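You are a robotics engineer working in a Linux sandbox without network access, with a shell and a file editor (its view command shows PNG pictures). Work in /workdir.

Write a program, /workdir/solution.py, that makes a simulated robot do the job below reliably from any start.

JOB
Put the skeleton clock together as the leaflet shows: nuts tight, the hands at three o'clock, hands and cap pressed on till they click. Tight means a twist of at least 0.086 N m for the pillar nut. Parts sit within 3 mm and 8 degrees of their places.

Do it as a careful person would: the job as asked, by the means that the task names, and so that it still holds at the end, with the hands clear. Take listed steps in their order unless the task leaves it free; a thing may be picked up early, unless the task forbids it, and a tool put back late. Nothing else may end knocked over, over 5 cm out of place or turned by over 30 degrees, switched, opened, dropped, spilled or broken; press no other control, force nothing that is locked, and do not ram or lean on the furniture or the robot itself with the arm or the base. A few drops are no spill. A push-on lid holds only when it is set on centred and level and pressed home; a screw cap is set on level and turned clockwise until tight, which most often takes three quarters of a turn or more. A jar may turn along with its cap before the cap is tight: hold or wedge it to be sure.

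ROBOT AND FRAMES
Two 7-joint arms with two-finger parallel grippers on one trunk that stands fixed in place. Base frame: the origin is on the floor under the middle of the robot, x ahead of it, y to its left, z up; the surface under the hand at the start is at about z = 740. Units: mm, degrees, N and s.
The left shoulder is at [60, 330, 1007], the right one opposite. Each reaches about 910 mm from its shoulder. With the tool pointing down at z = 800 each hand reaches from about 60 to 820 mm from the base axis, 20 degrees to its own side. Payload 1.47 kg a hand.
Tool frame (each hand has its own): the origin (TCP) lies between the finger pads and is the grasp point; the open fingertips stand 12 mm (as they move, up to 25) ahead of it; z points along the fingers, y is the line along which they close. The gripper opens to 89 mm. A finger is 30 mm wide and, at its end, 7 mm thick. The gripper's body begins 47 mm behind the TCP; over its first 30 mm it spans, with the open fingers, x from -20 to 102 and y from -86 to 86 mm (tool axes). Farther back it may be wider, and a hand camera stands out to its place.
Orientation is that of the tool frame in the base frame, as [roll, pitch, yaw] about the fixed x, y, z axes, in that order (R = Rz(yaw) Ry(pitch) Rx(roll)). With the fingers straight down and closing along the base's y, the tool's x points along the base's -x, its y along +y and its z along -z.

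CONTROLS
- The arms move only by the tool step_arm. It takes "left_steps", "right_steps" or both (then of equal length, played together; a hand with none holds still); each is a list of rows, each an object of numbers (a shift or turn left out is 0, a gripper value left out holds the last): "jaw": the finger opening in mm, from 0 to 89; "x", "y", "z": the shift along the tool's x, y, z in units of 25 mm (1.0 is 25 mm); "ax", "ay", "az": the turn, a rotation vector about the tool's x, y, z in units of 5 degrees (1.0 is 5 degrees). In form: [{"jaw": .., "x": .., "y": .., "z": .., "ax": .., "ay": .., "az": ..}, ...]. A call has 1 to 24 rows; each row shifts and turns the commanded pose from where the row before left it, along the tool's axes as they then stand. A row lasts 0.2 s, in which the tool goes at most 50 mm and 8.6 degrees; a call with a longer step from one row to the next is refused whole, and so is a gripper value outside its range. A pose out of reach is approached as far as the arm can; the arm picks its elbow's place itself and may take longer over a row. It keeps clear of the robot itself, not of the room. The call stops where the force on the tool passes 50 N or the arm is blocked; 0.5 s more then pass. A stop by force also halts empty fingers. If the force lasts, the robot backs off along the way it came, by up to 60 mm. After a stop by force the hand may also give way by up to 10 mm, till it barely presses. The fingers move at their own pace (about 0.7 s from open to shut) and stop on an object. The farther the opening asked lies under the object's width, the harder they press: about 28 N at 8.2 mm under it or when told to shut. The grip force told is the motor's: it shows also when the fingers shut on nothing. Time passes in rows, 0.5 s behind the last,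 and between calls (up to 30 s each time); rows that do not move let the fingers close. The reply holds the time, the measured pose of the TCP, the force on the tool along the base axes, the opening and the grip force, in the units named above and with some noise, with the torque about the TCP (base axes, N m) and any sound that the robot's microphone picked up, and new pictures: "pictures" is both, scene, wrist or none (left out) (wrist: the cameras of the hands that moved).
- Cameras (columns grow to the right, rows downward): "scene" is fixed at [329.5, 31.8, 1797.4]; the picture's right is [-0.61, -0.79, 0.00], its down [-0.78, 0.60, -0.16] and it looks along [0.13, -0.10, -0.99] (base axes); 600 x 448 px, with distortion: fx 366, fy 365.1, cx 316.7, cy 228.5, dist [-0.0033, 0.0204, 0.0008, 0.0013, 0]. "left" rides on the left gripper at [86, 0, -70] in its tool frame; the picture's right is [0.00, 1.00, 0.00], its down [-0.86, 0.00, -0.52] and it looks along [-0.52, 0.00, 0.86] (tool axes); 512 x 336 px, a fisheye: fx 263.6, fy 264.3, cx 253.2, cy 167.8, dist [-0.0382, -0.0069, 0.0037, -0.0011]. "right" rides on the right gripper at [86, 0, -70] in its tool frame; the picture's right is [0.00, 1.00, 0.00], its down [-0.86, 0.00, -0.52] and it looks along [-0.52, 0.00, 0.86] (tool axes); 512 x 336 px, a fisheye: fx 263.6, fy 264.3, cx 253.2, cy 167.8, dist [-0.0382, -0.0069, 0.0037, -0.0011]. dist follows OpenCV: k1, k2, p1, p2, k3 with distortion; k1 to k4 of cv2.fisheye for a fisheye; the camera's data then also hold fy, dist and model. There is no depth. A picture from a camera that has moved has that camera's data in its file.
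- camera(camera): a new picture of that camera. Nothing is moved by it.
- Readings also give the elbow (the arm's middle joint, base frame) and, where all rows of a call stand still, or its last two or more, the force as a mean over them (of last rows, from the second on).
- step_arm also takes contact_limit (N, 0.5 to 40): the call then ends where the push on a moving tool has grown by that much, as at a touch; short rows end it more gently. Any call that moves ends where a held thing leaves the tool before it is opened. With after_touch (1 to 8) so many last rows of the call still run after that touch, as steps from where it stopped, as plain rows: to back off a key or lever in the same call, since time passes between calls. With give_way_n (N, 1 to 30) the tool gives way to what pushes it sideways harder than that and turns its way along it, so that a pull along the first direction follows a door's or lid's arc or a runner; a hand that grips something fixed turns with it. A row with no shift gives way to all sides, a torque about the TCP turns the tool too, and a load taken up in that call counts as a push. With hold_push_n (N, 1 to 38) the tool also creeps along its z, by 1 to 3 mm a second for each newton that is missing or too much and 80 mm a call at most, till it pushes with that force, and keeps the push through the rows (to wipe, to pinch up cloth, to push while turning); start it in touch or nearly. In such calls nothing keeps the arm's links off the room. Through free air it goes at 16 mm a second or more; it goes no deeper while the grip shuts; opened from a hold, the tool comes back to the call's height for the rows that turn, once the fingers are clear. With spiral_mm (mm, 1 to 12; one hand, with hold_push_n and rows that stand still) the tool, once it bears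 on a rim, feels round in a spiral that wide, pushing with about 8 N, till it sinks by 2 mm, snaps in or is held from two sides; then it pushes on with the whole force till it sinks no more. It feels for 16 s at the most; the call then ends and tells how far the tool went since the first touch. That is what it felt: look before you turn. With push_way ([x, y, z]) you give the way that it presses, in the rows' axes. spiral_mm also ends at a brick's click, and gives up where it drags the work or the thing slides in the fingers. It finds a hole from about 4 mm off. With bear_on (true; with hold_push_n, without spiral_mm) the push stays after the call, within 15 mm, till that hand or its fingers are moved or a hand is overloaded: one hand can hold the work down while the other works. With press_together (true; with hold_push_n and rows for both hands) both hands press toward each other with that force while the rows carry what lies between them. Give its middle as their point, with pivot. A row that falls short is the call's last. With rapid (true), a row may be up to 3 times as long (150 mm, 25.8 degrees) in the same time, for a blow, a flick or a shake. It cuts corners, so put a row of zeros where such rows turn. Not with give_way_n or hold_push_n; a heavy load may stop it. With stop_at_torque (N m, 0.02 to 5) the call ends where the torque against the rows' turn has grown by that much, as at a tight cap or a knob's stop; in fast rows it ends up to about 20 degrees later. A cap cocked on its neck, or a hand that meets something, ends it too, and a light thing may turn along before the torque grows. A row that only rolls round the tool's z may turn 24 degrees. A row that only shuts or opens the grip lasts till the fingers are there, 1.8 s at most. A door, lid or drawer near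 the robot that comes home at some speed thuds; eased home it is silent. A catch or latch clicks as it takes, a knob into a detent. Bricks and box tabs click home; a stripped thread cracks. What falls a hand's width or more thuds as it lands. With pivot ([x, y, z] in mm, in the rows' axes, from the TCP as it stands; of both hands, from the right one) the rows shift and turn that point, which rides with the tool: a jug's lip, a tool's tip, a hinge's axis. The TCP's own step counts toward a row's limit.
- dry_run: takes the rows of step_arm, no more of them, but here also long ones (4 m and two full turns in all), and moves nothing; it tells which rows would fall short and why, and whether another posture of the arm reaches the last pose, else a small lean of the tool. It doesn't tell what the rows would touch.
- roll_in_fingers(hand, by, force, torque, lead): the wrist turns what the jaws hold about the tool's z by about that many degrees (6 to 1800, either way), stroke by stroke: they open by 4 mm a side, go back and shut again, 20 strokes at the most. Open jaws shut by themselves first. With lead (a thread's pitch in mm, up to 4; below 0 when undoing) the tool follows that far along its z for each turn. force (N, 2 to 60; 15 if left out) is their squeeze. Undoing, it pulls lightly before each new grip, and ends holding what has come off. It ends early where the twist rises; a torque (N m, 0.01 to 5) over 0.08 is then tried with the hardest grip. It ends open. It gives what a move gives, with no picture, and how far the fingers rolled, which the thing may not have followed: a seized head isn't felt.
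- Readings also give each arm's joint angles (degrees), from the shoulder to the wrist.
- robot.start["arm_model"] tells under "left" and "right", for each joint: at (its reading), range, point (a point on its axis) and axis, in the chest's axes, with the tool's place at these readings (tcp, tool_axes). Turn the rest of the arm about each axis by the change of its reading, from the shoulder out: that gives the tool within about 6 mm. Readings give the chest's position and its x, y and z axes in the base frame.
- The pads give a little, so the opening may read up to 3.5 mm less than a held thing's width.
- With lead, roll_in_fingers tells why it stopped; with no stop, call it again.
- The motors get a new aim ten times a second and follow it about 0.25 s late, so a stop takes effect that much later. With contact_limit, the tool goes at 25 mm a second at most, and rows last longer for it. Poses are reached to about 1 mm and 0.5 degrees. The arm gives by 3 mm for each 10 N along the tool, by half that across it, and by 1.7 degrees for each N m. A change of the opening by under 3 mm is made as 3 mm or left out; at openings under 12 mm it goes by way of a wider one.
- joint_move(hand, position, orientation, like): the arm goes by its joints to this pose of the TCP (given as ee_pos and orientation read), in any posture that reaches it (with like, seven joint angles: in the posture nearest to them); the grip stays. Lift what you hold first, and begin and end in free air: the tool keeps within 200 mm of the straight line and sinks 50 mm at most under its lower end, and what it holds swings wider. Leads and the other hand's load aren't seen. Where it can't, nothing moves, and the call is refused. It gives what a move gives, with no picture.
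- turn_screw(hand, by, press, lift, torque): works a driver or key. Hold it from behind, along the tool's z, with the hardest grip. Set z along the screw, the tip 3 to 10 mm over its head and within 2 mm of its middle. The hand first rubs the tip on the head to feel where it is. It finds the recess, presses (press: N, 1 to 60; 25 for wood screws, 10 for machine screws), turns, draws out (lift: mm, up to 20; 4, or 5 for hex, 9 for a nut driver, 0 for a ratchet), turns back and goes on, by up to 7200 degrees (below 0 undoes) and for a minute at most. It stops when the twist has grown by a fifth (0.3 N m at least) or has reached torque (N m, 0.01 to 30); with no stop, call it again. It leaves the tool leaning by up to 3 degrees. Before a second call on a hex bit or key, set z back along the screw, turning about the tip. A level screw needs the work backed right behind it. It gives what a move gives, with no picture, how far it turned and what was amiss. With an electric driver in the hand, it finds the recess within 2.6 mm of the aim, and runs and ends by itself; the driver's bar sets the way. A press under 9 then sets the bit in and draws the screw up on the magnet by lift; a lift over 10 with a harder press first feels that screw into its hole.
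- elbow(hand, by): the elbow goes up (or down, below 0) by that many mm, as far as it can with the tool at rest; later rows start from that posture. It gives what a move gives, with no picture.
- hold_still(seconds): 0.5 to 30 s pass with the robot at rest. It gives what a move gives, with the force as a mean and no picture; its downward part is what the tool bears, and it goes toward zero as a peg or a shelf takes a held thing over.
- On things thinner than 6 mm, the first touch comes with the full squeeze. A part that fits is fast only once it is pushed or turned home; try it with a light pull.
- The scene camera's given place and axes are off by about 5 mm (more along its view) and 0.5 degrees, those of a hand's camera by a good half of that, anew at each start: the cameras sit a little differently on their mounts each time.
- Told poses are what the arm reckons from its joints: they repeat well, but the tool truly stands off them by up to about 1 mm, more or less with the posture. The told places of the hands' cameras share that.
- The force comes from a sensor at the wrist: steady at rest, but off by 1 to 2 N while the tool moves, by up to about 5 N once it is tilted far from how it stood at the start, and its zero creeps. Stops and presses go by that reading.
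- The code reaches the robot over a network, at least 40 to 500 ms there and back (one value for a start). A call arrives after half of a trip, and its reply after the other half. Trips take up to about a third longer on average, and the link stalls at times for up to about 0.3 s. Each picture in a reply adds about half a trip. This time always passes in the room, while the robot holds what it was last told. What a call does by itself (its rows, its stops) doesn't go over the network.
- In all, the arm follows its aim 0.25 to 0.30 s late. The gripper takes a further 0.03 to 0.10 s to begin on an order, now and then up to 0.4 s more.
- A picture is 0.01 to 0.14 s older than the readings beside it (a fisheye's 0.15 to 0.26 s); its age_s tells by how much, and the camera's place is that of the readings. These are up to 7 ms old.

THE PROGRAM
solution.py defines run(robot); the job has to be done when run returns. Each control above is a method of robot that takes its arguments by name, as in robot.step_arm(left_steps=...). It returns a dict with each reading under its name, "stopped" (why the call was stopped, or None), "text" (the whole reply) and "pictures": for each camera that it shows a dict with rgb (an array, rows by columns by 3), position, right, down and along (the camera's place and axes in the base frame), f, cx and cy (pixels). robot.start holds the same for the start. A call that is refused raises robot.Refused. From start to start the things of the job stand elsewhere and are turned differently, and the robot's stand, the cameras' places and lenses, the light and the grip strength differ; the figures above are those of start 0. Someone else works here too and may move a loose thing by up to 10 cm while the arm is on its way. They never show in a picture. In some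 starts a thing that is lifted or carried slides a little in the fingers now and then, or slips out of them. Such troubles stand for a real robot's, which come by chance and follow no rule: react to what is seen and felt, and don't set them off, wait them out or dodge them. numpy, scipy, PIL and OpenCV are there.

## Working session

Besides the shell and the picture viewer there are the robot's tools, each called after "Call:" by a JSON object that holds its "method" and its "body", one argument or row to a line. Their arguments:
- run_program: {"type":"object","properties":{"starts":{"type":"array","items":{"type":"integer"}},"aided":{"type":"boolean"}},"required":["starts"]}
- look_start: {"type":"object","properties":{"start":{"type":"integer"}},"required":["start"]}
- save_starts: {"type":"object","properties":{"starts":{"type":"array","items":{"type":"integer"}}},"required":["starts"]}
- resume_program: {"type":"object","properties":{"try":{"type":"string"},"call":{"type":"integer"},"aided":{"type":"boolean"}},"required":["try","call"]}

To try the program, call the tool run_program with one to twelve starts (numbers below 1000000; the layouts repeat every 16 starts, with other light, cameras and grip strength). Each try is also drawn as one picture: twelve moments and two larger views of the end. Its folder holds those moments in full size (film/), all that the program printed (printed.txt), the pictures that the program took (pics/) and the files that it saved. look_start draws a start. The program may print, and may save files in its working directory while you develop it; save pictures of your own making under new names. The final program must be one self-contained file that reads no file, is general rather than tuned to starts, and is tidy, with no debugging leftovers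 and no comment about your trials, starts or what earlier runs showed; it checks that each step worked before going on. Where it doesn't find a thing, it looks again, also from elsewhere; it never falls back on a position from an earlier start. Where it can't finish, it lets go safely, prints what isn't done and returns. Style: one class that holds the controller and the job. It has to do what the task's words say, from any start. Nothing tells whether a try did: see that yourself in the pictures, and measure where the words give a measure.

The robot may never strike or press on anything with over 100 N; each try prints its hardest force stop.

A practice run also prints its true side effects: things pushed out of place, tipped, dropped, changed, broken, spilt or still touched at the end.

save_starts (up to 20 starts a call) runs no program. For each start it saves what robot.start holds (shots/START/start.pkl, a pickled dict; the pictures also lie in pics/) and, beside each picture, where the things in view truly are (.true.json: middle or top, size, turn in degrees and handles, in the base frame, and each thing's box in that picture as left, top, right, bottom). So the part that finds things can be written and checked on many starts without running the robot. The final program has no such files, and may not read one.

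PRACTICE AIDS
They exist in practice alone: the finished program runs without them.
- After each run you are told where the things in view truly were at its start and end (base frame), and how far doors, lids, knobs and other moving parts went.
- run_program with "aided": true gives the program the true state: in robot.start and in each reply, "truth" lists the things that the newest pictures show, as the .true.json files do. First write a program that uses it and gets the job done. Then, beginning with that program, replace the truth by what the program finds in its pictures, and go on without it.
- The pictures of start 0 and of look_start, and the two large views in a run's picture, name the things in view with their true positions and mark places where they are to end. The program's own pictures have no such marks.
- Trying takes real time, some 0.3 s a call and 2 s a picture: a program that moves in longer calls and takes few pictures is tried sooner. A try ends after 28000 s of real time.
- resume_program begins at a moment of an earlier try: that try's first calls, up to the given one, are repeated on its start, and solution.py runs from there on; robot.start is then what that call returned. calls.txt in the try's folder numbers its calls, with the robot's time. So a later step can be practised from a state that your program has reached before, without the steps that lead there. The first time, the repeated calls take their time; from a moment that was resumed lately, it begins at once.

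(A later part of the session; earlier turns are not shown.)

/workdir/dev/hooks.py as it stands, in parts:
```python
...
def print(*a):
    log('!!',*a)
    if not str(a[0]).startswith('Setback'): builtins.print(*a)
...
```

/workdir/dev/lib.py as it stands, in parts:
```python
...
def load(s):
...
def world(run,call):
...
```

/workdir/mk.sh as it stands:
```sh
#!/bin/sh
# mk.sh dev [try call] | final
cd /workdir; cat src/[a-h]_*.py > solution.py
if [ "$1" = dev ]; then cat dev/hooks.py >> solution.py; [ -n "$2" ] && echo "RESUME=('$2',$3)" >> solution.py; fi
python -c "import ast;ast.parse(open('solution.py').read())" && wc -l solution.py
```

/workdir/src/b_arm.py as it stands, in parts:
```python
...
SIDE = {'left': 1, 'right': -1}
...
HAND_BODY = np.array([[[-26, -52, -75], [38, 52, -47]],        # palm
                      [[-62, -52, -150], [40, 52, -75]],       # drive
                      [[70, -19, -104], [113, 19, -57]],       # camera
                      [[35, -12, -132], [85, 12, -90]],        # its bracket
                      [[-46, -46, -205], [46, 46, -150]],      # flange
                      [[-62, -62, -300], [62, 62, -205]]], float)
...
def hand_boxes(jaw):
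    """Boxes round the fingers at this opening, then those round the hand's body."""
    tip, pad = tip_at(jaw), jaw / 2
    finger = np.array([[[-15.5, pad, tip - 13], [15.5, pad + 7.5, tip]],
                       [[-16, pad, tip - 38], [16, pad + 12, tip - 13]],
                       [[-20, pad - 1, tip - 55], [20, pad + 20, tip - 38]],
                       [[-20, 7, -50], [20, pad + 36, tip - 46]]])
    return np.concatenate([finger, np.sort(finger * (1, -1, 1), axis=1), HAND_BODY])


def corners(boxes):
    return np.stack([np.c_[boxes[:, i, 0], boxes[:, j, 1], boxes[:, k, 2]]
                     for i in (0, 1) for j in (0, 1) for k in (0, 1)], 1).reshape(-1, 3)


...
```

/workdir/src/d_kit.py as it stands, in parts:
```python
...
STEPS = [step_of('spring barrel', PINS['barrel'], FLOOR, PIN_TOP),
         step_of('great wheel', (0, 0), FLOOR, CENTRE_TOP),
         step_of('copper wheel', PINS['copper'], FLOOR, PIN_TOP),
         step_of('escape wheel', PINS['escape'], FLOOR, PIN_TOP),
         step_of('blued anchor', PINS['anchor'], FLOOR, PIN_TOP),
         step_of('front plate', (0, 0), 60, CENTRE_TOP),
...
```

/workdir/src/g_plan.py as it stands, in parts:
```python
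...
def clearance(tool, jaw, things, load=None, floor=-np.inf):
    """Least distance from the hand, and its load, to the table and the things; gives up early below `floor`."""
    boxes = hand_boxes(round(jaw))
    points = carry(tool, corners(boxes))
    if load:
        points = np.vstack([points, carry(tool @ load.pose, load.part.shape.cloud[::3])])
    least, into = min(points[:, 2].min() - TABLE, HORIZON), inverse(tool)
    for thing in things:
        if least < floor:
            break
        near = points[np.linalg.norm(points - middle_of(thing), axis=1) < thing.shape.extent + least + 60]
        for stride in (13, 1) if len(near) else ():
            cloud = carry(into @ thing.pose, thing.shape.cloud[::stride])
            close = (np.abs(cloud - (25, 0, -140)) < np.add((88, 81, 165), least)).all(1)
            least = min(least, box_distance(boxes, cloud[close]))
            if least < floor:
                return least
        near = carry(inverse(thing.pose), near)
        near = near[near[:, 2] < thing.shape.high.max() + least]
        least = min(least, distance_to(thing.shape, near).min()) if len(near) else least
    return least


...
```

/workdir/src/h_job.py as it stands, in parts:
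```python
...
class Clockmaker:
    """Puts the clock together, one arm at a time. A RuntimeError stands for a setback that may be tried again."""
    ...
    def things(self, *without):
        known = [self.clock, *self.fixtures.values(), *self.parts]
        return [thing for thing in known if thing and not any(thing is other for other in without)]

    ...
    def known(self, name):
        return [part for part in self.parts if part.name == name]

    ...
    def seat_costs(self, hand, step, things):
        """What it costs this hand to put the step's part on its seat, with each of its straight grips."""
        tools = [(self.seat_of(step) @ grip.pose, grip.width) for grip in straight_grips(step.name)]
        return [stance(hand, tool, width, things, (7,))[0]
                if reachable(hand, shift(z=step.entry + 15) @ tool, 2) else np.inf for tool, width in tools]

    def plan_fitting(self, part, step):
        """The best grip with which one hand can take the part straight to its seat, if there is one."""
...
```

```bash
cd /workdir && sed -n 450,900p src/h_job.py
```

```text
    def seat_of(self, step):
        return self.clock.pose @ step.seat

    def reach_for(self, hand, step):
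        """By how many mm this arm reaches beyond what the step needs."""
        tools = np.array([self.seat_of(step) @ grip.pose for grip in straight_grips(step.name)])
        return spare_reach(hand, shift(z=step.entry + 15) @ tools).max()

    def seat_costs(self, hand, step, things):
        """What it costs this hand to put the step's part on its seat, with each of its straight grips."""
        tools = [(self.seat_of(step) @ grip.pose, grip.width) for grip in straight_grips(step.name)]
        return [stance(hand, tool, width, things, (7,))[0]
                if reachable(hand, shift(z=step.entry + 15) @ tool, 2) else np.inf for tool, width in tools]

    def plan_fitting(self, part, step):
        """The best grip with which one hand can take the part straight to its seat, if there is one."""
        best, bound, grips = None, 60, straight_grips(part.name)
        for hand in SIDE if tilt_of(part.pose) < 10 else ():
            seats = self.seat_costs(hand, step, self.things(part))
            for index, grip in enumerate(grips):
                fitting = index if part.name in KEYED else np.argmin(seats)
                cost, tool = seats[fitting] + 1.5 * (hand != self.hand), part.pose @ grip.pose
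                if cost < bound and not tried_before(tool, self.failed_grips):
                    extra, jaw = stance(hand, tool, grip.width, self.things())
                    if cost + extra < bound:
                        bound, best = cost + extra, Record(hand=hand, grip=grip, jaw=jaw, fitting=grips[fitting].pose)
        return best

    def plan_staging(self, part, *without):
        """The best grip with which to stand the part up elsewhere, if there is one."""
        best, things = None, self.things(part, *without)
        for hand in self.hands():
            best = best_grip(hand, part, things, best.cost - 2 if best else 70, self.failed_grips) or best
        return best

    def free_place(self):
        """A tool pose that lets the load down on bare table, where the arm that is to fit it can stand over it."""
        part, things, (low, high) = self.load.part, self.things(), self.work_area()
        _, lean, height = setting_down(part.shape, Record(pose=inverse(self.load.pose), width=self.load.width))
        step = next(step for step in self.steps_left if step.name == part.name)
        places = np.array([(x, y, TABLE) for x in np.arange(max(low[0] + 70, 340), high[0] - 140, 25)
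                           for y in np.arange(low[1] + 80, high[1] - 200, 25)])
        taken = cKDTree(np.vstack([carry(thing.pose, thing.shape.cloud)[:, :2] for thing in things]))
        room = taken.query(places[:, :2])[0] - part.shape.extent
        above = np.array([downward(place + 90 * Z, 0) for place in places])
        fitters = [hand for hand in SIDE if min(self.seat_costs(hand, step, things)) < 30] or SIDE
        spare = np.max([spare_reach(hand, above) - 25 * (hand != self.hand) for hand in fitters], 0)
        away = np.linalg.norm((places - self.load.origin[:3, 3])[:, :2], axis=1)
        topples = tilt_of(downward((0, 0, 0), 0) @ turn(Y, lean) @ self.load.pose) > 9
        costs = (150 / np.clip(room, 1, 80) + away / 300 + 3 * (away < 80) * (self.load.stood or topples)
                 + np.maximum(150 - (places[:, :2] - low).min(1), 0) / 40
                 + topples * np.maximum(480 - places[:, 0], 0) / 25
                 + np.maximum(45 - spare, 0) / 10 + 999 * (spare_reach(self.hand, above) < 0))
        options = []
        for index in np.argsort(costs)[:40:3]:
            for yaw in range(0, 360, 30):
                tool = downward((0, 0, 0), yaw) @ turn(Y, lean)
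                tool[:3, 3] = places[index] + height * Z - carry(tool @ self.load.pose, part.shape.middle) * (1, 1, 0)
                headroom = clearance(shift(z=24) @ tool, self.load.width, things, self.load)
                options.append((costs[index] + stance(self.hand, tool, self.load.width, things, (12,))[0]
                                + 50 * (rest_on(things, HUB, shift(*places[index] + 30 * Z))[2, 3] > TABLE)
                                + 100 / max(headroom, 1), tool))
        cost, tool = min(options, key=lambda option: option[0])
        on_rack = part.name in LARGE and covers(self.fixtures['rack'], self.load.origin[:3, 3], 60)
        return self.load.origin if on_rack or cost > 150 else tool

    # ------------------------------------------------------------ handling

    def grasp(self, thing, plan):
        """Comes in along the fingers, after a last look, and shuts them; gives the tool pose that was aimed at."""
        self.use(plan.hand)
        tool, wide = thing.pose @ plan.grip.pose, min(plan.grip.width + 26, WIDE_OPEN)
        self.failed_grips.append(tool)
        back = next((back for back in (45, 65, 85) if clearance(tool @ shift(z=-back), wide, self.things()) > 6), 105)
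        self.travel(drawn_in(self.hand, tool @ shift(z=-back), 3), wide)
        stands = tilt_of(thing.pose) < 9
        seen = fit(thing.shape, thing.pose, [self.look()], STANDING if stands else LEANING, self.things(thing))
        if seen.share < TRACE or gap(seen.pose, thing.pose)[0] > 6:
            raise RuntimeError(f'the {thing.name} has moved')
        round_and_upright = thing.name in SMALL and thing.name not in KEYED and stands
        thing.pose = frame(seen.pose[:3, 3], (thing if round_and_upright else seen).pose[:3, :3])
        tool = thing.pose @ plan.grip.pose
        self.move(drawn_in(self.hand, tool @ shift(z=5 - back), 1), jaw=plan.jaw)
        self.feel(tool, 4, 2.5)
        if gap(self.tool(), tool)[0] < 3:
            self.set_jaw(0)
            if abs(self.jaw() - plan.grip.width) < 1.8:
                self.failed_grips.pop()
                return tool
            self.set_jaw(plan.jaw)
        self.back_off(30)
        raise RuntimeError(f'the fingers did not get hold of the {thing.name}')

    def pick(self, part, plan):
        """Takes the part up. One that shows only faintly is doubted after every second grip that comes to nothing."""
        try:
            aimed = self.grasp(part, plan)
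        except RuntimeError:
            if part.share < PLAIN and len(self.failed_grips) % 2 == 0:
                self.doubt(part)
            raise
        centred = shift(y=-(inverse(self.tool()) @ aimed)[1, 3])
        self.load = Record(part=part, pose=centred @ inverse(self.tool()) @ part.pose, width=self.jaw(), origin=aimed,
                           stood=tilt_of(part.pose) < 10)
        self.forget(part)
        self.barred = []
        self.lift(16)

    def let_go(self):
        """Notes that the load is now a loose part again, somewhere under the hand."""
        part, pose, self.load = self.load.part, self.tool() @ self.load.pose, None
        part.pose = rest_on(self.things(), part.shape, upright(pose) if tilt_of(pose) < 50 else pose)
        part.share = CHANCE
        self.parts.append(part)
        return part

    def release(self, by=8):
        part = self.let_go()
        self.play(jaw=min(self.jaw() + by, WIDE_OPEN), still=3)
        return part

    def set_down(self):
        tool = self.free_place()
        self.travel(shift(z=26) @ tool)
        self.move(shift(z=14) @ tool, 6)
        self.feel(shift(z=-1) @ tool, 3, 1.5)
        self.release(12)
        self.back_off(40)

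    def push_aside(self, part):
        """Pushes a part that can't be gripped where it lies. Where one showed only faintly, it is no longer sought."""
        plan = best_push(part, self.things(part), self.work_area())
        self.failed_grips = []
        if not plan:
            self.doubt(part)
            raise RuntimeError(f'there is no way to grip the {part.name}')
        if part.share < PLAIN:
            self.barred.append(Record(**vars(part)))
        above, start, _, end = plan.stations
        self.use(plan.hand)
        self.travel(above, 0)
        if not self.feel(start, 4, 2.5):
            self.feel(end, 4, 2.5)
            part.pose, part.share = shift(*(self.tool() - start)[:2, 3]) @ part.pose, CHANCE
        self.back_off(40)

    def restage(self, part):
        """Stands the part up on a free place; failing that, takes away a neighbour that is in the way, or pushes it."""
        plan = self.plan_staging(part)
        if not plan:
            near = sorted((other for other in self.parts if other is not part and other.name in SMALL),
                          key=lambda other: np.linalg.norm(middle_of(other) - middle_of(part)))[:3]
            blocking = next((other for other in near if self.plan_staging(part, other)), None)
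            if not blocking and not self.plan_staging(part, *near):
                return self.push_aside(part)
            part = self.examine(blocking or near[0])
            plan = part and self.plan_staging(part)
        if plan:
            self.pick(part, plan)
            self.set_down()
        elif part:
            self.push_aside(part)

    def draw_clock_near(self):
        """Slides the clock toward an arm if one of its pins is out of reach, pulling in line with its middle."""
        worst = min(self.steps_left, key=lambda step: max(self.reach_for(hand, step) for hand in SIDE))
        hand = max(SIDE, key=lambda hand: self.reach_for(hand, worst))
        if self.reach_for(hand, worst) > 4:
            return
        way = unit((SHOULDER[hand] - self.seat_of(worst)[:3, 3]) * (1, 1, 0))
        pull, options = shift(*way * (10 - self.reach_for(hand, worst))), []
        for grip in straight_grips('clock'):
            cost, jaw = stance(hand, self.clock.pose @ grip.pose, grip.width, self.things())
            lever = self.clock.pose[:3, :3] @ grip.pose[:3, 3]
            options.append(Record(hand=hand, grip=grip, jaw=jaw, cost=cost + abs(np.cross(lever, way)[2]) / 8))
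        plan = min(options, key=lambda option: option.cost)
        self.clock.share = 0.
        self.grasp(self.clock, plan)
        self.play(between(hand, self.aim, pull @ self.aim, 3), still=2)
        self.clock.pose = pull @ self.clock.pose
        self.set_jaw(plan.jaw)
        self.rise(80)
        self.find_clock()

    # ------------------------------------------------------------ fitting

    def line_up(self, step, fitting):
        """Brings the load over its pin and, from a picture of both, gives the tool pose that seats it."""
        self.travel(shift(z=step.entry + 9) @ self.seat_of(step) @ fitting)
        view, part = self.look(), self.load.part
        seen = fit(part.shape, view.tool @ self.load.pose, [view], IN_HAND, axes=view.tool[:3, :3])
        if seen.share < CHANCE:
            raise RuntimeError(f'the {part.name} has shifted in the fingers')
        part.pose, self.load.pose = seen.pose, inverse(view.tool) @ seen.pose
        self.check_clock(view, [part, *self.parts])
        seat = self.seat_of(step)
        skew = heading((fitting @ self.load.pose)[:, 0]) if part.name in KEYED else 0
        tool = seat @ turn(Z, -skew) @ fitting
        return shift(*seat[:3, 3] - (tool @ self.load.pose)[:3, 3]) @ tool

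    def height_over(self, tool):
        return self.tool()[2, 3] - tool[2, 3]

    def slide_down(self, tool, lowest, force):
        """Lowers the hand toward a height over the tool pose for as long as it gets on; gives the height reached."""
        for _ in range(12):
            before = self.height_over(tool)
            touched = self.feel(shift(z=lowest) @ tool, force, 2.2 if before - lowest > 12 else 1.1)
            if not touched or before - self.height_over(tool) < .5 or self.height_over(tool) < lowest + 3:
                break
        return self.height_over(tool)

    def lower(self, step, tool):
        """Feels the load onto its pin and down to its seat, wiggling it if it sticks; gives its height over that."""
        def turned(pose, yaw):
            foot = (pose @ self.load.pose)[:3, 3]
            return shift(*foot) @ turn(Z, yaw) @ shift(*-foot) @ pose

        wiggle = .8 if step.name in LARGE else 4.
        for index, (x, y) in enumerate(PECKS):
            trial = turned(tool, (0, wiggle, -wiggle)[index % 3] * (step.name == 'enamel dial')) @ shift(x, y)
            self.move(shift(z=step.entry + 6) @ trial)
            self.aim = self.tool()
            self.move(shift(z=step.entry + 3.5) @ trial)
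            if self.slide_down(trial, step.entry - 6, 5) < step.entry - 2.5:
                break
        else:
            raise RuntimeError(f'the {step.name} did not find its pin')
        for yaw in (0, 1, -1, 2, -2):
            tool = turned(trial, yaw * wiggle)
            if yaw:
                self.move(shift(z=self.height_over(tool) + 2.5) @ tool)
            height = self.slide_down(tool, -1.5, 8 if step.name not in LARGE else 5)
            if height < step.proud + 2:
                break
        else:
            if height > 5 or step.name in LARGE + PUSHED:
                raise RuntimeError(f'the {step.name} does not go down')
        if yaw and step.name in KEYED and step.name in SMALL:
            self.move(shift(z=height + 1) @ trial)
        return height

    def reject_nut(self, nut):
        """A nut only takes its thread with the right face up."""
        nut.pose, self.placed = turned_over(nut), None
        raise RuntimeError('the nut is upside down')

    def insert(self, step, part, plan):
        self.pick(part, plan)
        self.clicked = False
        height = self.lower(step, self.line_up(step, plan.fitting))
        if step.name == NUT and height < step.proud / 2:
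            self.lift(16)
            self.set_down()
            self.reject_nut(part)
        if step.name in HANDS:
            self.push_home()
        self.release().pose = self.seat_of(step)

    def tool_at(self, step, height=0.):
        """The tool pose that grips the placed part on its seat, raised by so much."""
        return shift(z=height) @ self.seat_of(step) @ self.placed.fitting

    def confirm(self, step):
        """Looks from above at the placed part; gives by how many degrees it is turned from where it should be."""
        part, above = self.placed.part, drawn_in(self.placed.hand, self.tool_at(step, 45), 3)
        self.use(self.placed.hand)
        if np.linalg.norm((above - self.aim)[:2, 3]) > 12:
            self.travel(above, self.placed.grip.width + 8)
        self.open_fingers(self.placed.grip.width + 8)
        self.move(above, 12)
        view = self.look()
        self.check_clock(view, self.parts)
        guess = shift(z=step.proud / 2) @ self.seat_of(step)
        yaws = range(-24, 25, 4) if part.name in KEYED and part.name in SMALL else [0]
        seen = max((fit(part.shape, guess @ turn(Z, yaw), [view], ON_PIN, self.things(part)) for yaw in yaws),
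                   key=merit_of)
        if seen.share < CHANCE or gap(seen.pose, guess)[0] > 4:
            self.placed = None
            raise RuntimeError(f'the {step.name} is not seen on its seat')
        part.pose = turned_anchor(frame(seen.pose[:3, 3], guess[:3, :3]), view) if part.name == ANCHOR else seen.pose
        return heading((inverse(guess) @ part.pose)[:, 0]) if step.name in KEYED else 0.

    def straddle(self, step, height):
        """Lowers the open fingers round the placed part."""
        self.move(self.tool_at(step, height + 20), 12)
        if self.slide_down(self.tool_at(step), height, 4) > height + 2.5:
            self.rise(20)
            raise RuntimeError(f'the fingers do not get round the {step.name}')

    def straighten(self, step):
        """Checks that the placed part is on its seat, and turns it on its pin until it points the right way."""
        for attempt in range(4):
            skew = self.confirm(step)
            self.askew[step.name] = abs(skew) > MOST_SKEW
            if abs(skew) < 3.5 + attempt or self.clicked:
                return
            if step.name in LARGE or abs(skew) > 30:
                break
            self.straddle(step, 1)
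            self.set_jaw(0)
            self.play(between(self.hand, self.aim, self.aim @ turn(Z, skew), swing=1.5), still=2)
        self.placed = None
        raise RuntimeError(f'the {step.name} does not point the right way')

    def tighten(self, step):
        """Turns the nut until the twist rises, and again until it rises at once; then unwinds the wrist."""
        self.straddle(step, 3)
        stops = []
        for _ in range(5):
            stops.append(self.order('roll_in_fingers', hand=self.hand, by=1500, torque=NUT_TWIST, lead=NUT_PITCH))
            tight, self.aim = 'twist' in stops[-1] and self.state['fingers rolled'] < 120, self.tool()
            if tight or stops[-1] and 'twist' not in stops[-1]:
                break
            self.play([downward(self.tool_at(step, 2.5)[:3, 3], heading(self.aim[:, 0]))])
        wound = SIDE[self.hand] * self.joints()[6]
        self.play([shift(z=height) @ self.aim for height in (0, 0, 8, 20, 32)], self.placed.grip.width + 8)
        self.play([self.aim @ turn(Z, wound * share) for share in (.5, 1)])
        if not any(stops):
            self.reject_nut(self.placed.part)
        if not tight:
            raise RuntimeError('the nut is not tight yet')

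    def push_home(self):
        """Presses down ever harder, steering off side forces, until a click is heard; then eases off again."""
        start, top, rest = self.aim, self.tool(), self.force()
        for _ in range(16):
            push = self.force() - rest
            if self.clicked or push[2] > HARDEST_PUSH or self.height_over(top) < -5:
                break
            if self.shove(shift(*.3 * push[:2], -2.5) @ self.aim):
                break
        self.shove(shift(z=min(self.height_over(top) + 1, 0)) @ start)

    def press(self, step):
        """Feels the top of a small part with the fingertips, on both sides of its pin; presses a push fit home."""
        jaw = 0 if step.name == 'centre cap' else 7.5
        top = self.seat_of(step)[2, 3] + SHAPES[step.name].high.max() + tip_at(jaw)
        tool = self.tool_at(step, top - self.tool_at(step)[2, 3])
        self.move(shift(z=7) @ tool)
        self.set_jaw(jaw)
        height = self.slide_down(tool, -3.5, 4)
        if step.name in PUSHED:
            self.push_home()
        self.open_fingers(self.placed.grip.width + 8)
        if not (self.clicked if step.name in PUSHED else abs(height) < 2.4):
            self.placed = None
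            raise RuntimeError(f'the {step.name} is not home')

    def finish(self, step):
        """Makes the placed part fast and checks it; from then on it counts as a piece of the clock."""
        self.straighten(step)
        if step.name == NUT:
            self.tighten(step)
            self.confirm(step)
        if step.name in SMALL and not self.clicked:
            self.press(step)
        if step.name in KEYED + PUSHED and step.name in SMALL:
            self.straighten(step)
        self.move(drawn_in(self.hand, self.tool_at(step, 45), 3), 12)
        self.forget(self.placed.part)
        self.clock.shape = joined(self.clock.shape, SHAPES[step.name], step.seat[:3, 3])

    # ------------------------------------------------------------ the job

    def recover(self):
        """Leaves the working hand empty and in free air; a load that can't be taken away is let down here."""
        for attempt in range(6):
            try:
                self.aim = self.tool()
                if self.load and attempt > 2:
                    with contextlib.suppress(RuntimeError):
                        self.feel(shift(z=TABLE - self.aim[2, 3]) @ self.aim, 3, 4)
                    if self.load:
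                        self.release()
                if self.load:
                    self.lift(16)
                elif self.state[self.hand + '_gripper_force'] > 5:
                    self.set_jaw(min(self.jaw() + 10, WIDE_OPEN))
                self.relax()
                if self.load:
                    self.set_down()
                return
            except RuntimeError as setback:
                print('Setback:', setback)

    def place(self, step):
        """Puts the step's part on its pin, unless it is fast there already, or else stands it up for that."""
        self.draw_clock_near()
        self.outlook = self.outlook or self.look_out()
        part = self.locate(step)
        plan = self.plan_fitting(part, step)
        if not plan:
            return self.restage(part)
        on_pin = gap(part.pose, self.seat_of(step))[0] < step.proud + 3
        if not (on_pin and (self.clicked or step.name == NUT)):
            self.insert(step, part, plan)
        self.placed = Record(part=part, **vars(plan))

    def carry_out(self, step):
        """Tries the step until it is done; after every third setback the other hand takes over if it can."""
        self.barred, self.failed_grips, self.faint, self.placed, self.clicked = [], [], FAINT, None, False
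        self.outlook, setbacks = None, 0
        for _ in range(ATTEMPTS):
            try:
                if not self.ready:
                    self.get_ready()
                if setbacks > 2:
                    setbacks = 0
                    self.use(next(hand for hand in SIDE if hand != self.hand))
                if self.clock.share < CHANCE:
                    self.find_clock()
                if not self.placed:
                    self.place(step)
                if self.placed:
                    return self.finish(step)
            except (RuntimeError, ValueError, cv2.error) as setback:
                print('Setback:', setback)
                setbacks += 1
                self.recover()
        raise LookupError(f'the {step.name} could not be fitted')

    def assemble(self):
        try:
            while self.steps_left:
                self.carry_out(self.steps_left[0])
                del self.steps_left[0]
            askew = ', '.join(name for name, is_askew in self.askew.items() if is_askew)
            print(f'Not done: all parts are on, but askew: {askew}.' if askew else 'The clock is put together.')
        except LookupError as reason:
            print(f'Stopped: {reason}. Not fitted:', ', '.join(step.name for step in self.steps_left))
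        try:
            self.recover()
            self.park()
        except RuntimeError as reason:
            print('The arm could not be parked:', reason)


def run(robot):
    Clockmaker(robot).assemble()
```

```bash
cd /workdir && cp -r src /tmp/src_027 && cp solution.py /tmp/final_027.py && python - <<'E'
import re
p='src/b_arm.py'; s=open(p).read()
old="""    return np.concatenate([finger, np.sort(finger * (1, -1, 1), axis=1), HAND_BODY])
"""
new="""    span = max(pad + 42, 66)
    linkage = [[[-20, -span, -77], [20, span, -42]]]
    return np.concatenate([finger, np.sort(finger * (1, -1, 1), axis=1), HAND_BODY, linkage])
"""
assert old in s
open(p,'w').write(s.replace(old,new))
p='src/g_plan.py'; s=open(p).read()
assert "np.add((88, 81, 165), least)" in s
open(p,'w').write(s.replace("np.add((88, 81, 165), least)","np.add((88, 87, 165), least)"))
E
./mk.sh dev; cat dev/hooks.py; sed -n 1,80p dev/lib.py
```

```text
2130 solution.py


# ---- dev hooks
import builtins,pickle,time,traceback,os,sys
np.set_printoptions(precision=1,suppress=True,linewidth=220)
LOG=open('log.txt','w');DEV=Record(calls=0,shots=[],truth={},me=None,depth=0)
def log(*a): builtins.print(*a,file=LOG,flush=True)
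def print(*a):
    log('!!',*a)
    if not str(a[0]).startswith('Setback'): builtins.print(*a)
def ps(T): return f"{T[:3,3].round(1)} y{heading(T[:,0] if not 9<tilt_of(T)<171 else T[:,2]):.1f} t{tilt_of(T):.1f}"
def desc(p):
    if not p: return str(p)
    s=f"{p.name} {ps(p.pose)} s{getattr(p,'share',0):.2f}"
    T=[t for t in DEV.truth.get(p.name,[])]
    if T:
        t=min(T,key=lambda t:np.linalg.norm(middle_of(p)-t['centre']));s+=f" (err {(middle_of(p)-t['centre']).round(0)} y{t['yaw']} t{t['tilt']})"
    return s
def hook(name,before=None,after=None):
    old=getattr(Clockmaker,name)
    def new(s,*a,**k):
        if before: before(s,*a,**k)
        r=old(s,*a,**k)
        if after: after(s,r,*a,**k)
        return r
    setattr(Clockmaker,name,new)
def F(s): return np.array(s.state[s.hand+'_wrist_force'])
def stamp(s): return f"[c{DEV.calls} t{s.state['clock']:.0f} cpu{time.process_time():.0f}]"
def _order(s,r,control,**k):
    DEV.calls+=1
    if s.state.get('truth'):
        for n in {t['name'] for t in s.state['truth']}: DEV.truth[n]=[t for t in s.state['truth'] if t['name']==n]
    if s.state.get('heard'): log('    heard',s.state['heard'])
    if r and 'as much as' not in r: log('    stop',stamp(s),r[:150],F(s))
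    if control=='roll_in_fingers': log('    rolled',s.state.get('fingers rolled'),s.state.get('strokes'),ps(s.tool()),s.state[s.hand+'_moment'])
    if 'hold_push_n' in k: log('    push',k['hold_push_n'],ps(s.tool()),F(s))
hook('order',after=_order)
def _look(s,v):
    p=dict(s.state['pictures'][s.hand]);T=s.tool();ok,jpg=cv2.imencode('.png',p.pop('rgb'));p.update(png=jpg,tcp=T[:3,3],R=T[:3,:3],jaw=s.jaw(),hand=s.hand,call=DEV.calls,tag=sys._getframe(2).f_code.co_name,truth=s.state.get('truth'),mount=s.mounts[s.hand])
    v.call=DEV.calls
    with open('shots.pkl','ab') as f: pickle.dump(p,f)
hook('look',after=_look)
def save(s):
    d={k:v for k,v in vars(s).items() if k not in('robot','state','placed','outlook')};d['clock']=Record(**{**vars(s.clock),'shape':None}) if s.clock else None
    for k in('parts','barred'): d[k]=[Record(**{**vars(p),'shape':None}) for p in d[k]]
    d['fixtures']={n:Record(**{**vars(p),'shape':None}) for n,p in d['fixtures'].items()}
    with open('states.pkl','ab') as f: pickle.dump((DEV.calls,d),f)
def restore(s,path,call):
    s.ready=True
    f=open(path,'rb')
    while True:
        c,d=pickle.load(f)
        if c==call: break
    vars(s).update(d);DEV.calls=call;S={**SHAPES,'peg board':PEG_BOARD,'rack':RACK,'leaflet':LEAFLET,'clock':CLOCK}
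    for p in s.things()+s.barred: p.shape=S[p.name]
    s.steps_left=STEPS[len(STEPS)-len(s.steps_left):]
    for st in STEPS[:len(STEPS)-len(s.steps_left)]: s.clock.shape=joined(s.clock.shape,SHAPES[st.name],st.seat[:3,3])
hook('locate',before=lambda s,n:(save(s),log('==',n.name,stamp(s))))
hook('examine',before=lambda s,p:(save(s),log('  examine',desc(p))),after=lambda s,r,p:log('   ->',s.hand,desc(r),stamp(s),J(s)))
hook('calibrate_camera',after=lambda s,r,v:log('calib',s.hand,s.mounts[s.hand][:3,3],np.degrees(rotvec(s.mounts[s.hand][:3,:3])).round(2).tolist(),ps(s.clock.pose),stamp(s)))
hook('take_stock',after=lambda s,r,v:log('stock',stamp(s),*['\n     '+desc(p) for p in s.things()],'\n     missing',s.missing()))
hook('grasp',before=lambda s,t,p:log('  grasp',t.name,p.hand,'w',p.grip.width,'jaw',p.jaw,f"tilt {180-tilt_of(t.pose@p.grip.pose):.0f} roll {roll_of(p.hand,t.pose@p.grip.pose):.0f} cost {getattr(p,'cost',0):.1f}"),after=lambda s,r,t,p:log('   held',s.jaw(),twist_between(r,s.tool())[:3],F(s)))
hook('free_place',after=lambda s,r:log('  place',ps(r@s.load.pose),f'tool tilt {180-tilt_of(r):.0f} roll {roll_of(s.hand,r):.0f}'))
hook('slide_down',after=lambda s,r,t,l,f:log(f'    slide to {l:.1f}: {r:.1f}',twist_between(t,s.tool())[:2],F(s)))
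hook('finish',after=lambda s,r,st:log('  DONE',desc(s.placed.part),stamp(s)))
hook('confirm',after=lambda s,r,st:log(f'    confirm c{DEV.calls} skew {r:.1f}',twist_between(s.seat_of(st),s.placed.part.pose)[:3]))
def _cc(s,r,v,o): log('    clock',ps(s.clock.pose),f'{s.clock.share:.2f}',[(t['centre'][:2],t['yaw']) for t in DEV.truth.get('clock back',[])])
hook('check_clock',after=_cc)
hook('shove',after=lambda s,r,g:log('    shove',ps(s.tool()),F(s),s.jaw()))
class Abort(Exception): pass
LIMIT=Record(setbacks=16,time=5200)
def _abort(s,*a,**k):
    if open('log.txt').read().count('!! Setback')>LIMIT.setbacks or s.state['clock']>LIMIT.time: raise Abort()
hook('place',before=_abort);hook('hunt',before=_abort);hook('finish',before=_abort)
def J(s):
    a=unit(np.cross(Z,carry(s.tool(),-WRIST_BACK*Z)-SHOULDER[s.hand]));e=np.array(s.state[s.hand+'_elbow'])
    return f"J{np.round(s.state[s.hand+'_joint angles']).astype(int).tolist()} side {(e-SHOULDER[s.hand])@a:.0f} ez {e[2]:.0f}"
hook('move_by_joints',before=lambda s,g,l:log('    joints',sys._getframe(2).f_code.co_name,stamp(s),J(s)))
hook('find_clock',after=lambda s,r:log('  clock',ps(s.clock.pose),round(s.clock.share,2),stamp(s)))
hook('recover',before=lambda s:log('  recover',stamp(s),ps(s.tool()),s.jaw(),J(s),[l for l in s.state['text'].split('\n') if not l.startswith(('left_','right_','chest','clock','truth'))]))
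_fit=fit
def fit(shape,guess,views,*a,**k):
    r=_fit(shape,guess,views,*a,**k);who=sys._getframe(1).f_code.co_name
    if who in('grasp','line_up','check_clock','confirm','draw_clock_near'):
        d=twist_between(guess,r.pose);log(f'    {who} c{DEV.calls}',d[:3],np.degrees(d[3:]),f's{r.share:.2f} L{r.length:.0f}')
    return r
_cs=changed_spots
def changed_spots(*a):
    r=_cs(*a);log('  changes',f'c{a[0][0].call}/c{a[1][0].call}',[(p[:2].round().tolist(),round(float(m),3)) for p,m in sorted(r,key=lambda x:-x[1])[:6]]);return r
hook('trace',after=lambda s,r,n:log('  traced',[desc(p) for p in s.known(n)],stamp(s),[(t['centre'],t['tilt']) for t in DEV.truth.get(n,[])]))
hook('look_out',after=lambda s,r:log('    lookout',stamp(s),J(s)))
hook('push_aside',before=lambda s,p:log('  push',desc(p),stamp(s)),after=lambda s,r,p:log('   pushed',desc(p),stamp(s)))
def _sj(s,r,j):
    if sys._getframe(2).f_code.co_name=='grasp': log('    jaw',j,s.jaw(),ps(s.tool()),F(s))
hook('set_jaw',after=_sj)
def _feel(s,r,g,f,st=2):
    if r and sys._getframe(2).f_code.co_name=='grasp': log('    touch',(inverse(g)@s.tool())[:3,3],F(s))
hook('feel',after=_feel)
RESUME=None
def run(robot):
    s=Clockmaker(robot)
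    if RESUME: restore(s,f'/workdir/runs/{RESUME[0]}/states.pkl',RESUME[1]);s.get_ready=lambda:None
    try: s.assemble()
    except Abort: builtins.print('aborted at',s.steps_left[0].name)
    except Exception: log(traceback.format_exc());builtins.print(traceback.format_exc()[-400:])
    log('end',stamp(s));builtins.print(stamp(s),'setbacks',open('log.txt').read().count('!! Setback'))
import glob,pickle,sys,time,json
sys.path.insert(0,'/workdir/dev')
for f in sorted(glob.glob('/workdir/src/[a-g]_*.py')): exec(compile(open(f).read(),f,'exec'))
from mont import mont
np.set_printoptions(precision=2,suppress=True,linewidth=170)
def oldviews(path,tag=None,hand=None):
    out=[]
    for p in pickle.load(open(path,'rb')):
        if p['hand']=='scene' or (tag and p['tag']!=tag) or (hand and p['hand']!=hand): continue
        v=view_from(p,frame(p['tcp'],p['R']),p['jaw'],np.eye(4)); v.p=p; v.hand=p['hand']; out.append(v)
    return out
def overlay(v,items,sc=3,pad=8,others=(),crop=True):
    im=cv2.resize(v.p['rgb'][...,::-1],None,fx=sc,fy=sc,interpolation=cv2.INTER_CUBIC);U=[]
    for shape,pose in items:
        P,u,n,L=expected_edges(v,shape,pose,others)
        if not len(u): continue
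        off,w=nearest_edges(v,u,n,1);U.append(u)
        for a,ww in zip((u+.5)*sc-.5,w): cv2.circle(im,tuple(a.round().astype(int)),1 if sc>2 else 0,(0,255,0) if ww>.3 else (0,0,255),-1)
    if crop and U:
        u=np.vstack(U);lo=np.maximum((u.min(0)-pad)*sc,0).astype(int);hi=((u.max(0)+pad)*sc).astype(int);im=im[lo[1]:hi[1],lo[0]:hi[0]]
    return im[::-1,::-1].copy()
def fitto(im,w,h):
    s=min(w/im.shape[1],h/im.shape[0]);return cv2.resize(im,None,fx=s,fy=s,interpolation=cv2.INTER_AREA if s<1 else cv2.INTER_CUBIC)
def true_pose(t):
    sh=CLOCK if t['name']=='clock back' else SHAPES[t['name']]
    R=turn(Z,t['yaw']);p=np.array(t['centre'])-R[:3,:3]@sh.middle
    if not t['tilt']: p[2]=t['foot_top_z'][0]
    return frame(p,R[:3,:3])
STARTS=[0,1,4,5,6,7,8,9,10,12,13,15]
def load(s):
    A=oldviews(f'/workdir/runs/010_start{s}/shots.pkl');T={}
    for h in SIDE:
        V=[v for v in A if v.hand==h and v.p['tag']=='clock'];t=[t for v in V for t in v.p['truth'] if t['name']=='clock back'][0]
        pose,m=calibrate([Record(shape=CLOCK,pose=true_pose(t))],V,np.eye(4),(6,4,3,2,2,1.4,1.4,1,1))
        W=[v for v in A if v.hand==h and v.p['tag'] in('clock','survey') and np.linalg.norm(v.told[:3,3]-pose[0][:3,3])<360];pose,m=calibrate([Record(shape=CLOCK,pose=true_pose(t))],W,m,(2,1.4,1,1))
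        for v in A:
            if v.hand==h: v.pose=v.told@m
    for v in A:
        v.tag=v.p['tag']
        for t in v.p['truth']: T[(t['name'],)+tuple(np.round(np.array(t['centre'])/1))]=t
    L=[]
    for t in T.values():
        if not any(u['name']==t['name'] and np.linalg.norm(np.subtract(u['centre'],t['centre']))<5 for u in L): L.append(t)
    return A,L
def cached(s):
    import os
    f=f'/tmp/c{s}.pkl'
    if not os.path.exists(f):
        A,L=load(s)
        for v in A: v.image=None
        pickle.dump((A,L),open(f,'wb'))
    A,L=pickle.load(open(f,'rb'))
    for v in A: v.image=contrast_of(v.p['rgb'])
    return A,L
def crop(v,c,half,n=150):
    c=np.array(c,float);d=unit(c-v.pose[:3,3]);u=unit(np.cross(d,X));w=np.cross(d,u);a=np.linspace(-half,half,n)
    return cv2.remap(v.p['rgb'][...,::-1],project(v,c+a[None,:,None]*u+a[:,None,None]*w).astype(np.float32),None,cv2.INTER_CUBIC)
def shots(run):
    out=[];f=open(f'/workdir/runs/{run}/shots.pkl','rb')
    while True:
        try: p=pickle.load(f)
        except EOFError: return out
        out.append(p)
def V(p):
    p=dict(p);p['rgb']=cv2.imdecode(p['png'],1)
    v=view_from(p,frame(p['tcp'],p['R']),p['jaw'],p['mount']);v.p=p;v.hand=p['hand'];v.call=p['call'];return v
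def views_at(run,a,b): return [V(p) for p in shots(run) if a<=p['call']<=b]
def world(run,call):
    f=open(f'/workdir/runs/{run}/states.pkl','rb');best=None
    while True:
        try: c,d=pickle.load(f)
        except EOFError: break
        if c<=call: best=d
    w=Record(**best);S={**SHAPES,'peg board':PEG_BOARD,'rack':RACK,'leaflet':LEAFLET,'clock':CLOCK}
    w.things=[w.clock,*w.fixtures.values(),*w.parts]
    for p in w.things+w.barred: p.shape=S[p.name]
    for st in STEPS[:len(STEPS)-len(w.steps_left)]: w.clock.shape=joined(w.clock.shape,SHAPES[st.name],st.seat[:3,3])
    return w
def ps(T): return f"{T[:3,3].round(1)} y{heading(T[:,0] if tilt_of(T)<9 else T[:,2]):.1f} t{tilt_of(T):.1f}"
def finalview(run,n,jaw=89,mount=np.eye(4)):
```

```bash
cd /workdir && python - <<'E'
p='src/b_arm.py'; s=open(p).read()
old=s[s.index("    span = max(pad + 42, 66)"):s.index("def corners")]
new="""    link = np.array([[[-20, 40, -77], [20, max(pad + 42, 66), -42]]])
    other_finger, other_link = (np.sort(boxes * (1, -1, 1), axis=1) for boxes in (finger, link))
    return np.concatenate([finger, other_finger, HAND_BODY, link, other_link])


"""
s=s.replace(old,new).replace("then those round the hand's body.","then those round the hand's body and the fingers' links.")
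open(p,'w').write(s)
E
./mk.sh dev; cat > dev/t_link.py <<'E'
from lib import *
import os,re
exec(open('/workdir/src/h_job.py').read())
new=hand_boxes
@functools.lru_cache(64)
def old(j): return new(j)[:-2]
for run in sorted(glob.glob('/workdir/runs/027_start*')):
    run=os.path.basename(run)
    f=open(f'/workdir/runs/{run}/states.pkl','rb');C={}
    while True:
        try: c,d=pickle.load(f)
        except EOFError: break
        C.setdefault(len(d['steps_left']),c)
    out=[]
    for n,c in C.items():
        w=world(run,c);s=Clockmaker.__new__(Clockmaker);vars(s).update(vars(w));del s.things
        st=STEPS[len(STEPS)-n];s.failed_grips=[];r=[]
        K=s.known(st.name)
        for hb in(old,new):
            hand_boxes=hb;p=s.plan_fitting(K[0],st) if K else None
            r.append((round(float(min(min(s.seat_costs(h,st,s.things(*K[:1]))) for h in SIDE)),1),bool(p)))
        if r[0]!=r[1]: out.append((st.name,r))
    print(run,len(C),out,flush=True)
E
cd dev && export OMP_NUM_THREADS=1 && time python t_link.py
```

```text
2130 solution.py
027_start124 15 []
027_start125 15 []
027_start126 15 []
027_start127 15 []
027_start128 15 []
027_start129 15 []
027_start130 15 []
027_start131 15 []
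027_start132 15 []
027_start133 15 []
027_start134 15 []
027_start135 15 []
real	1m21.014s
user	1m19.070s
sys	0m1.896s
```

```bash
cd /workdir && ./mk.sh final && awk 'length>120' solution.py | wc -l && cp solution.py /tmp/final_028.py
```

```text
2024 solution.py
0
```

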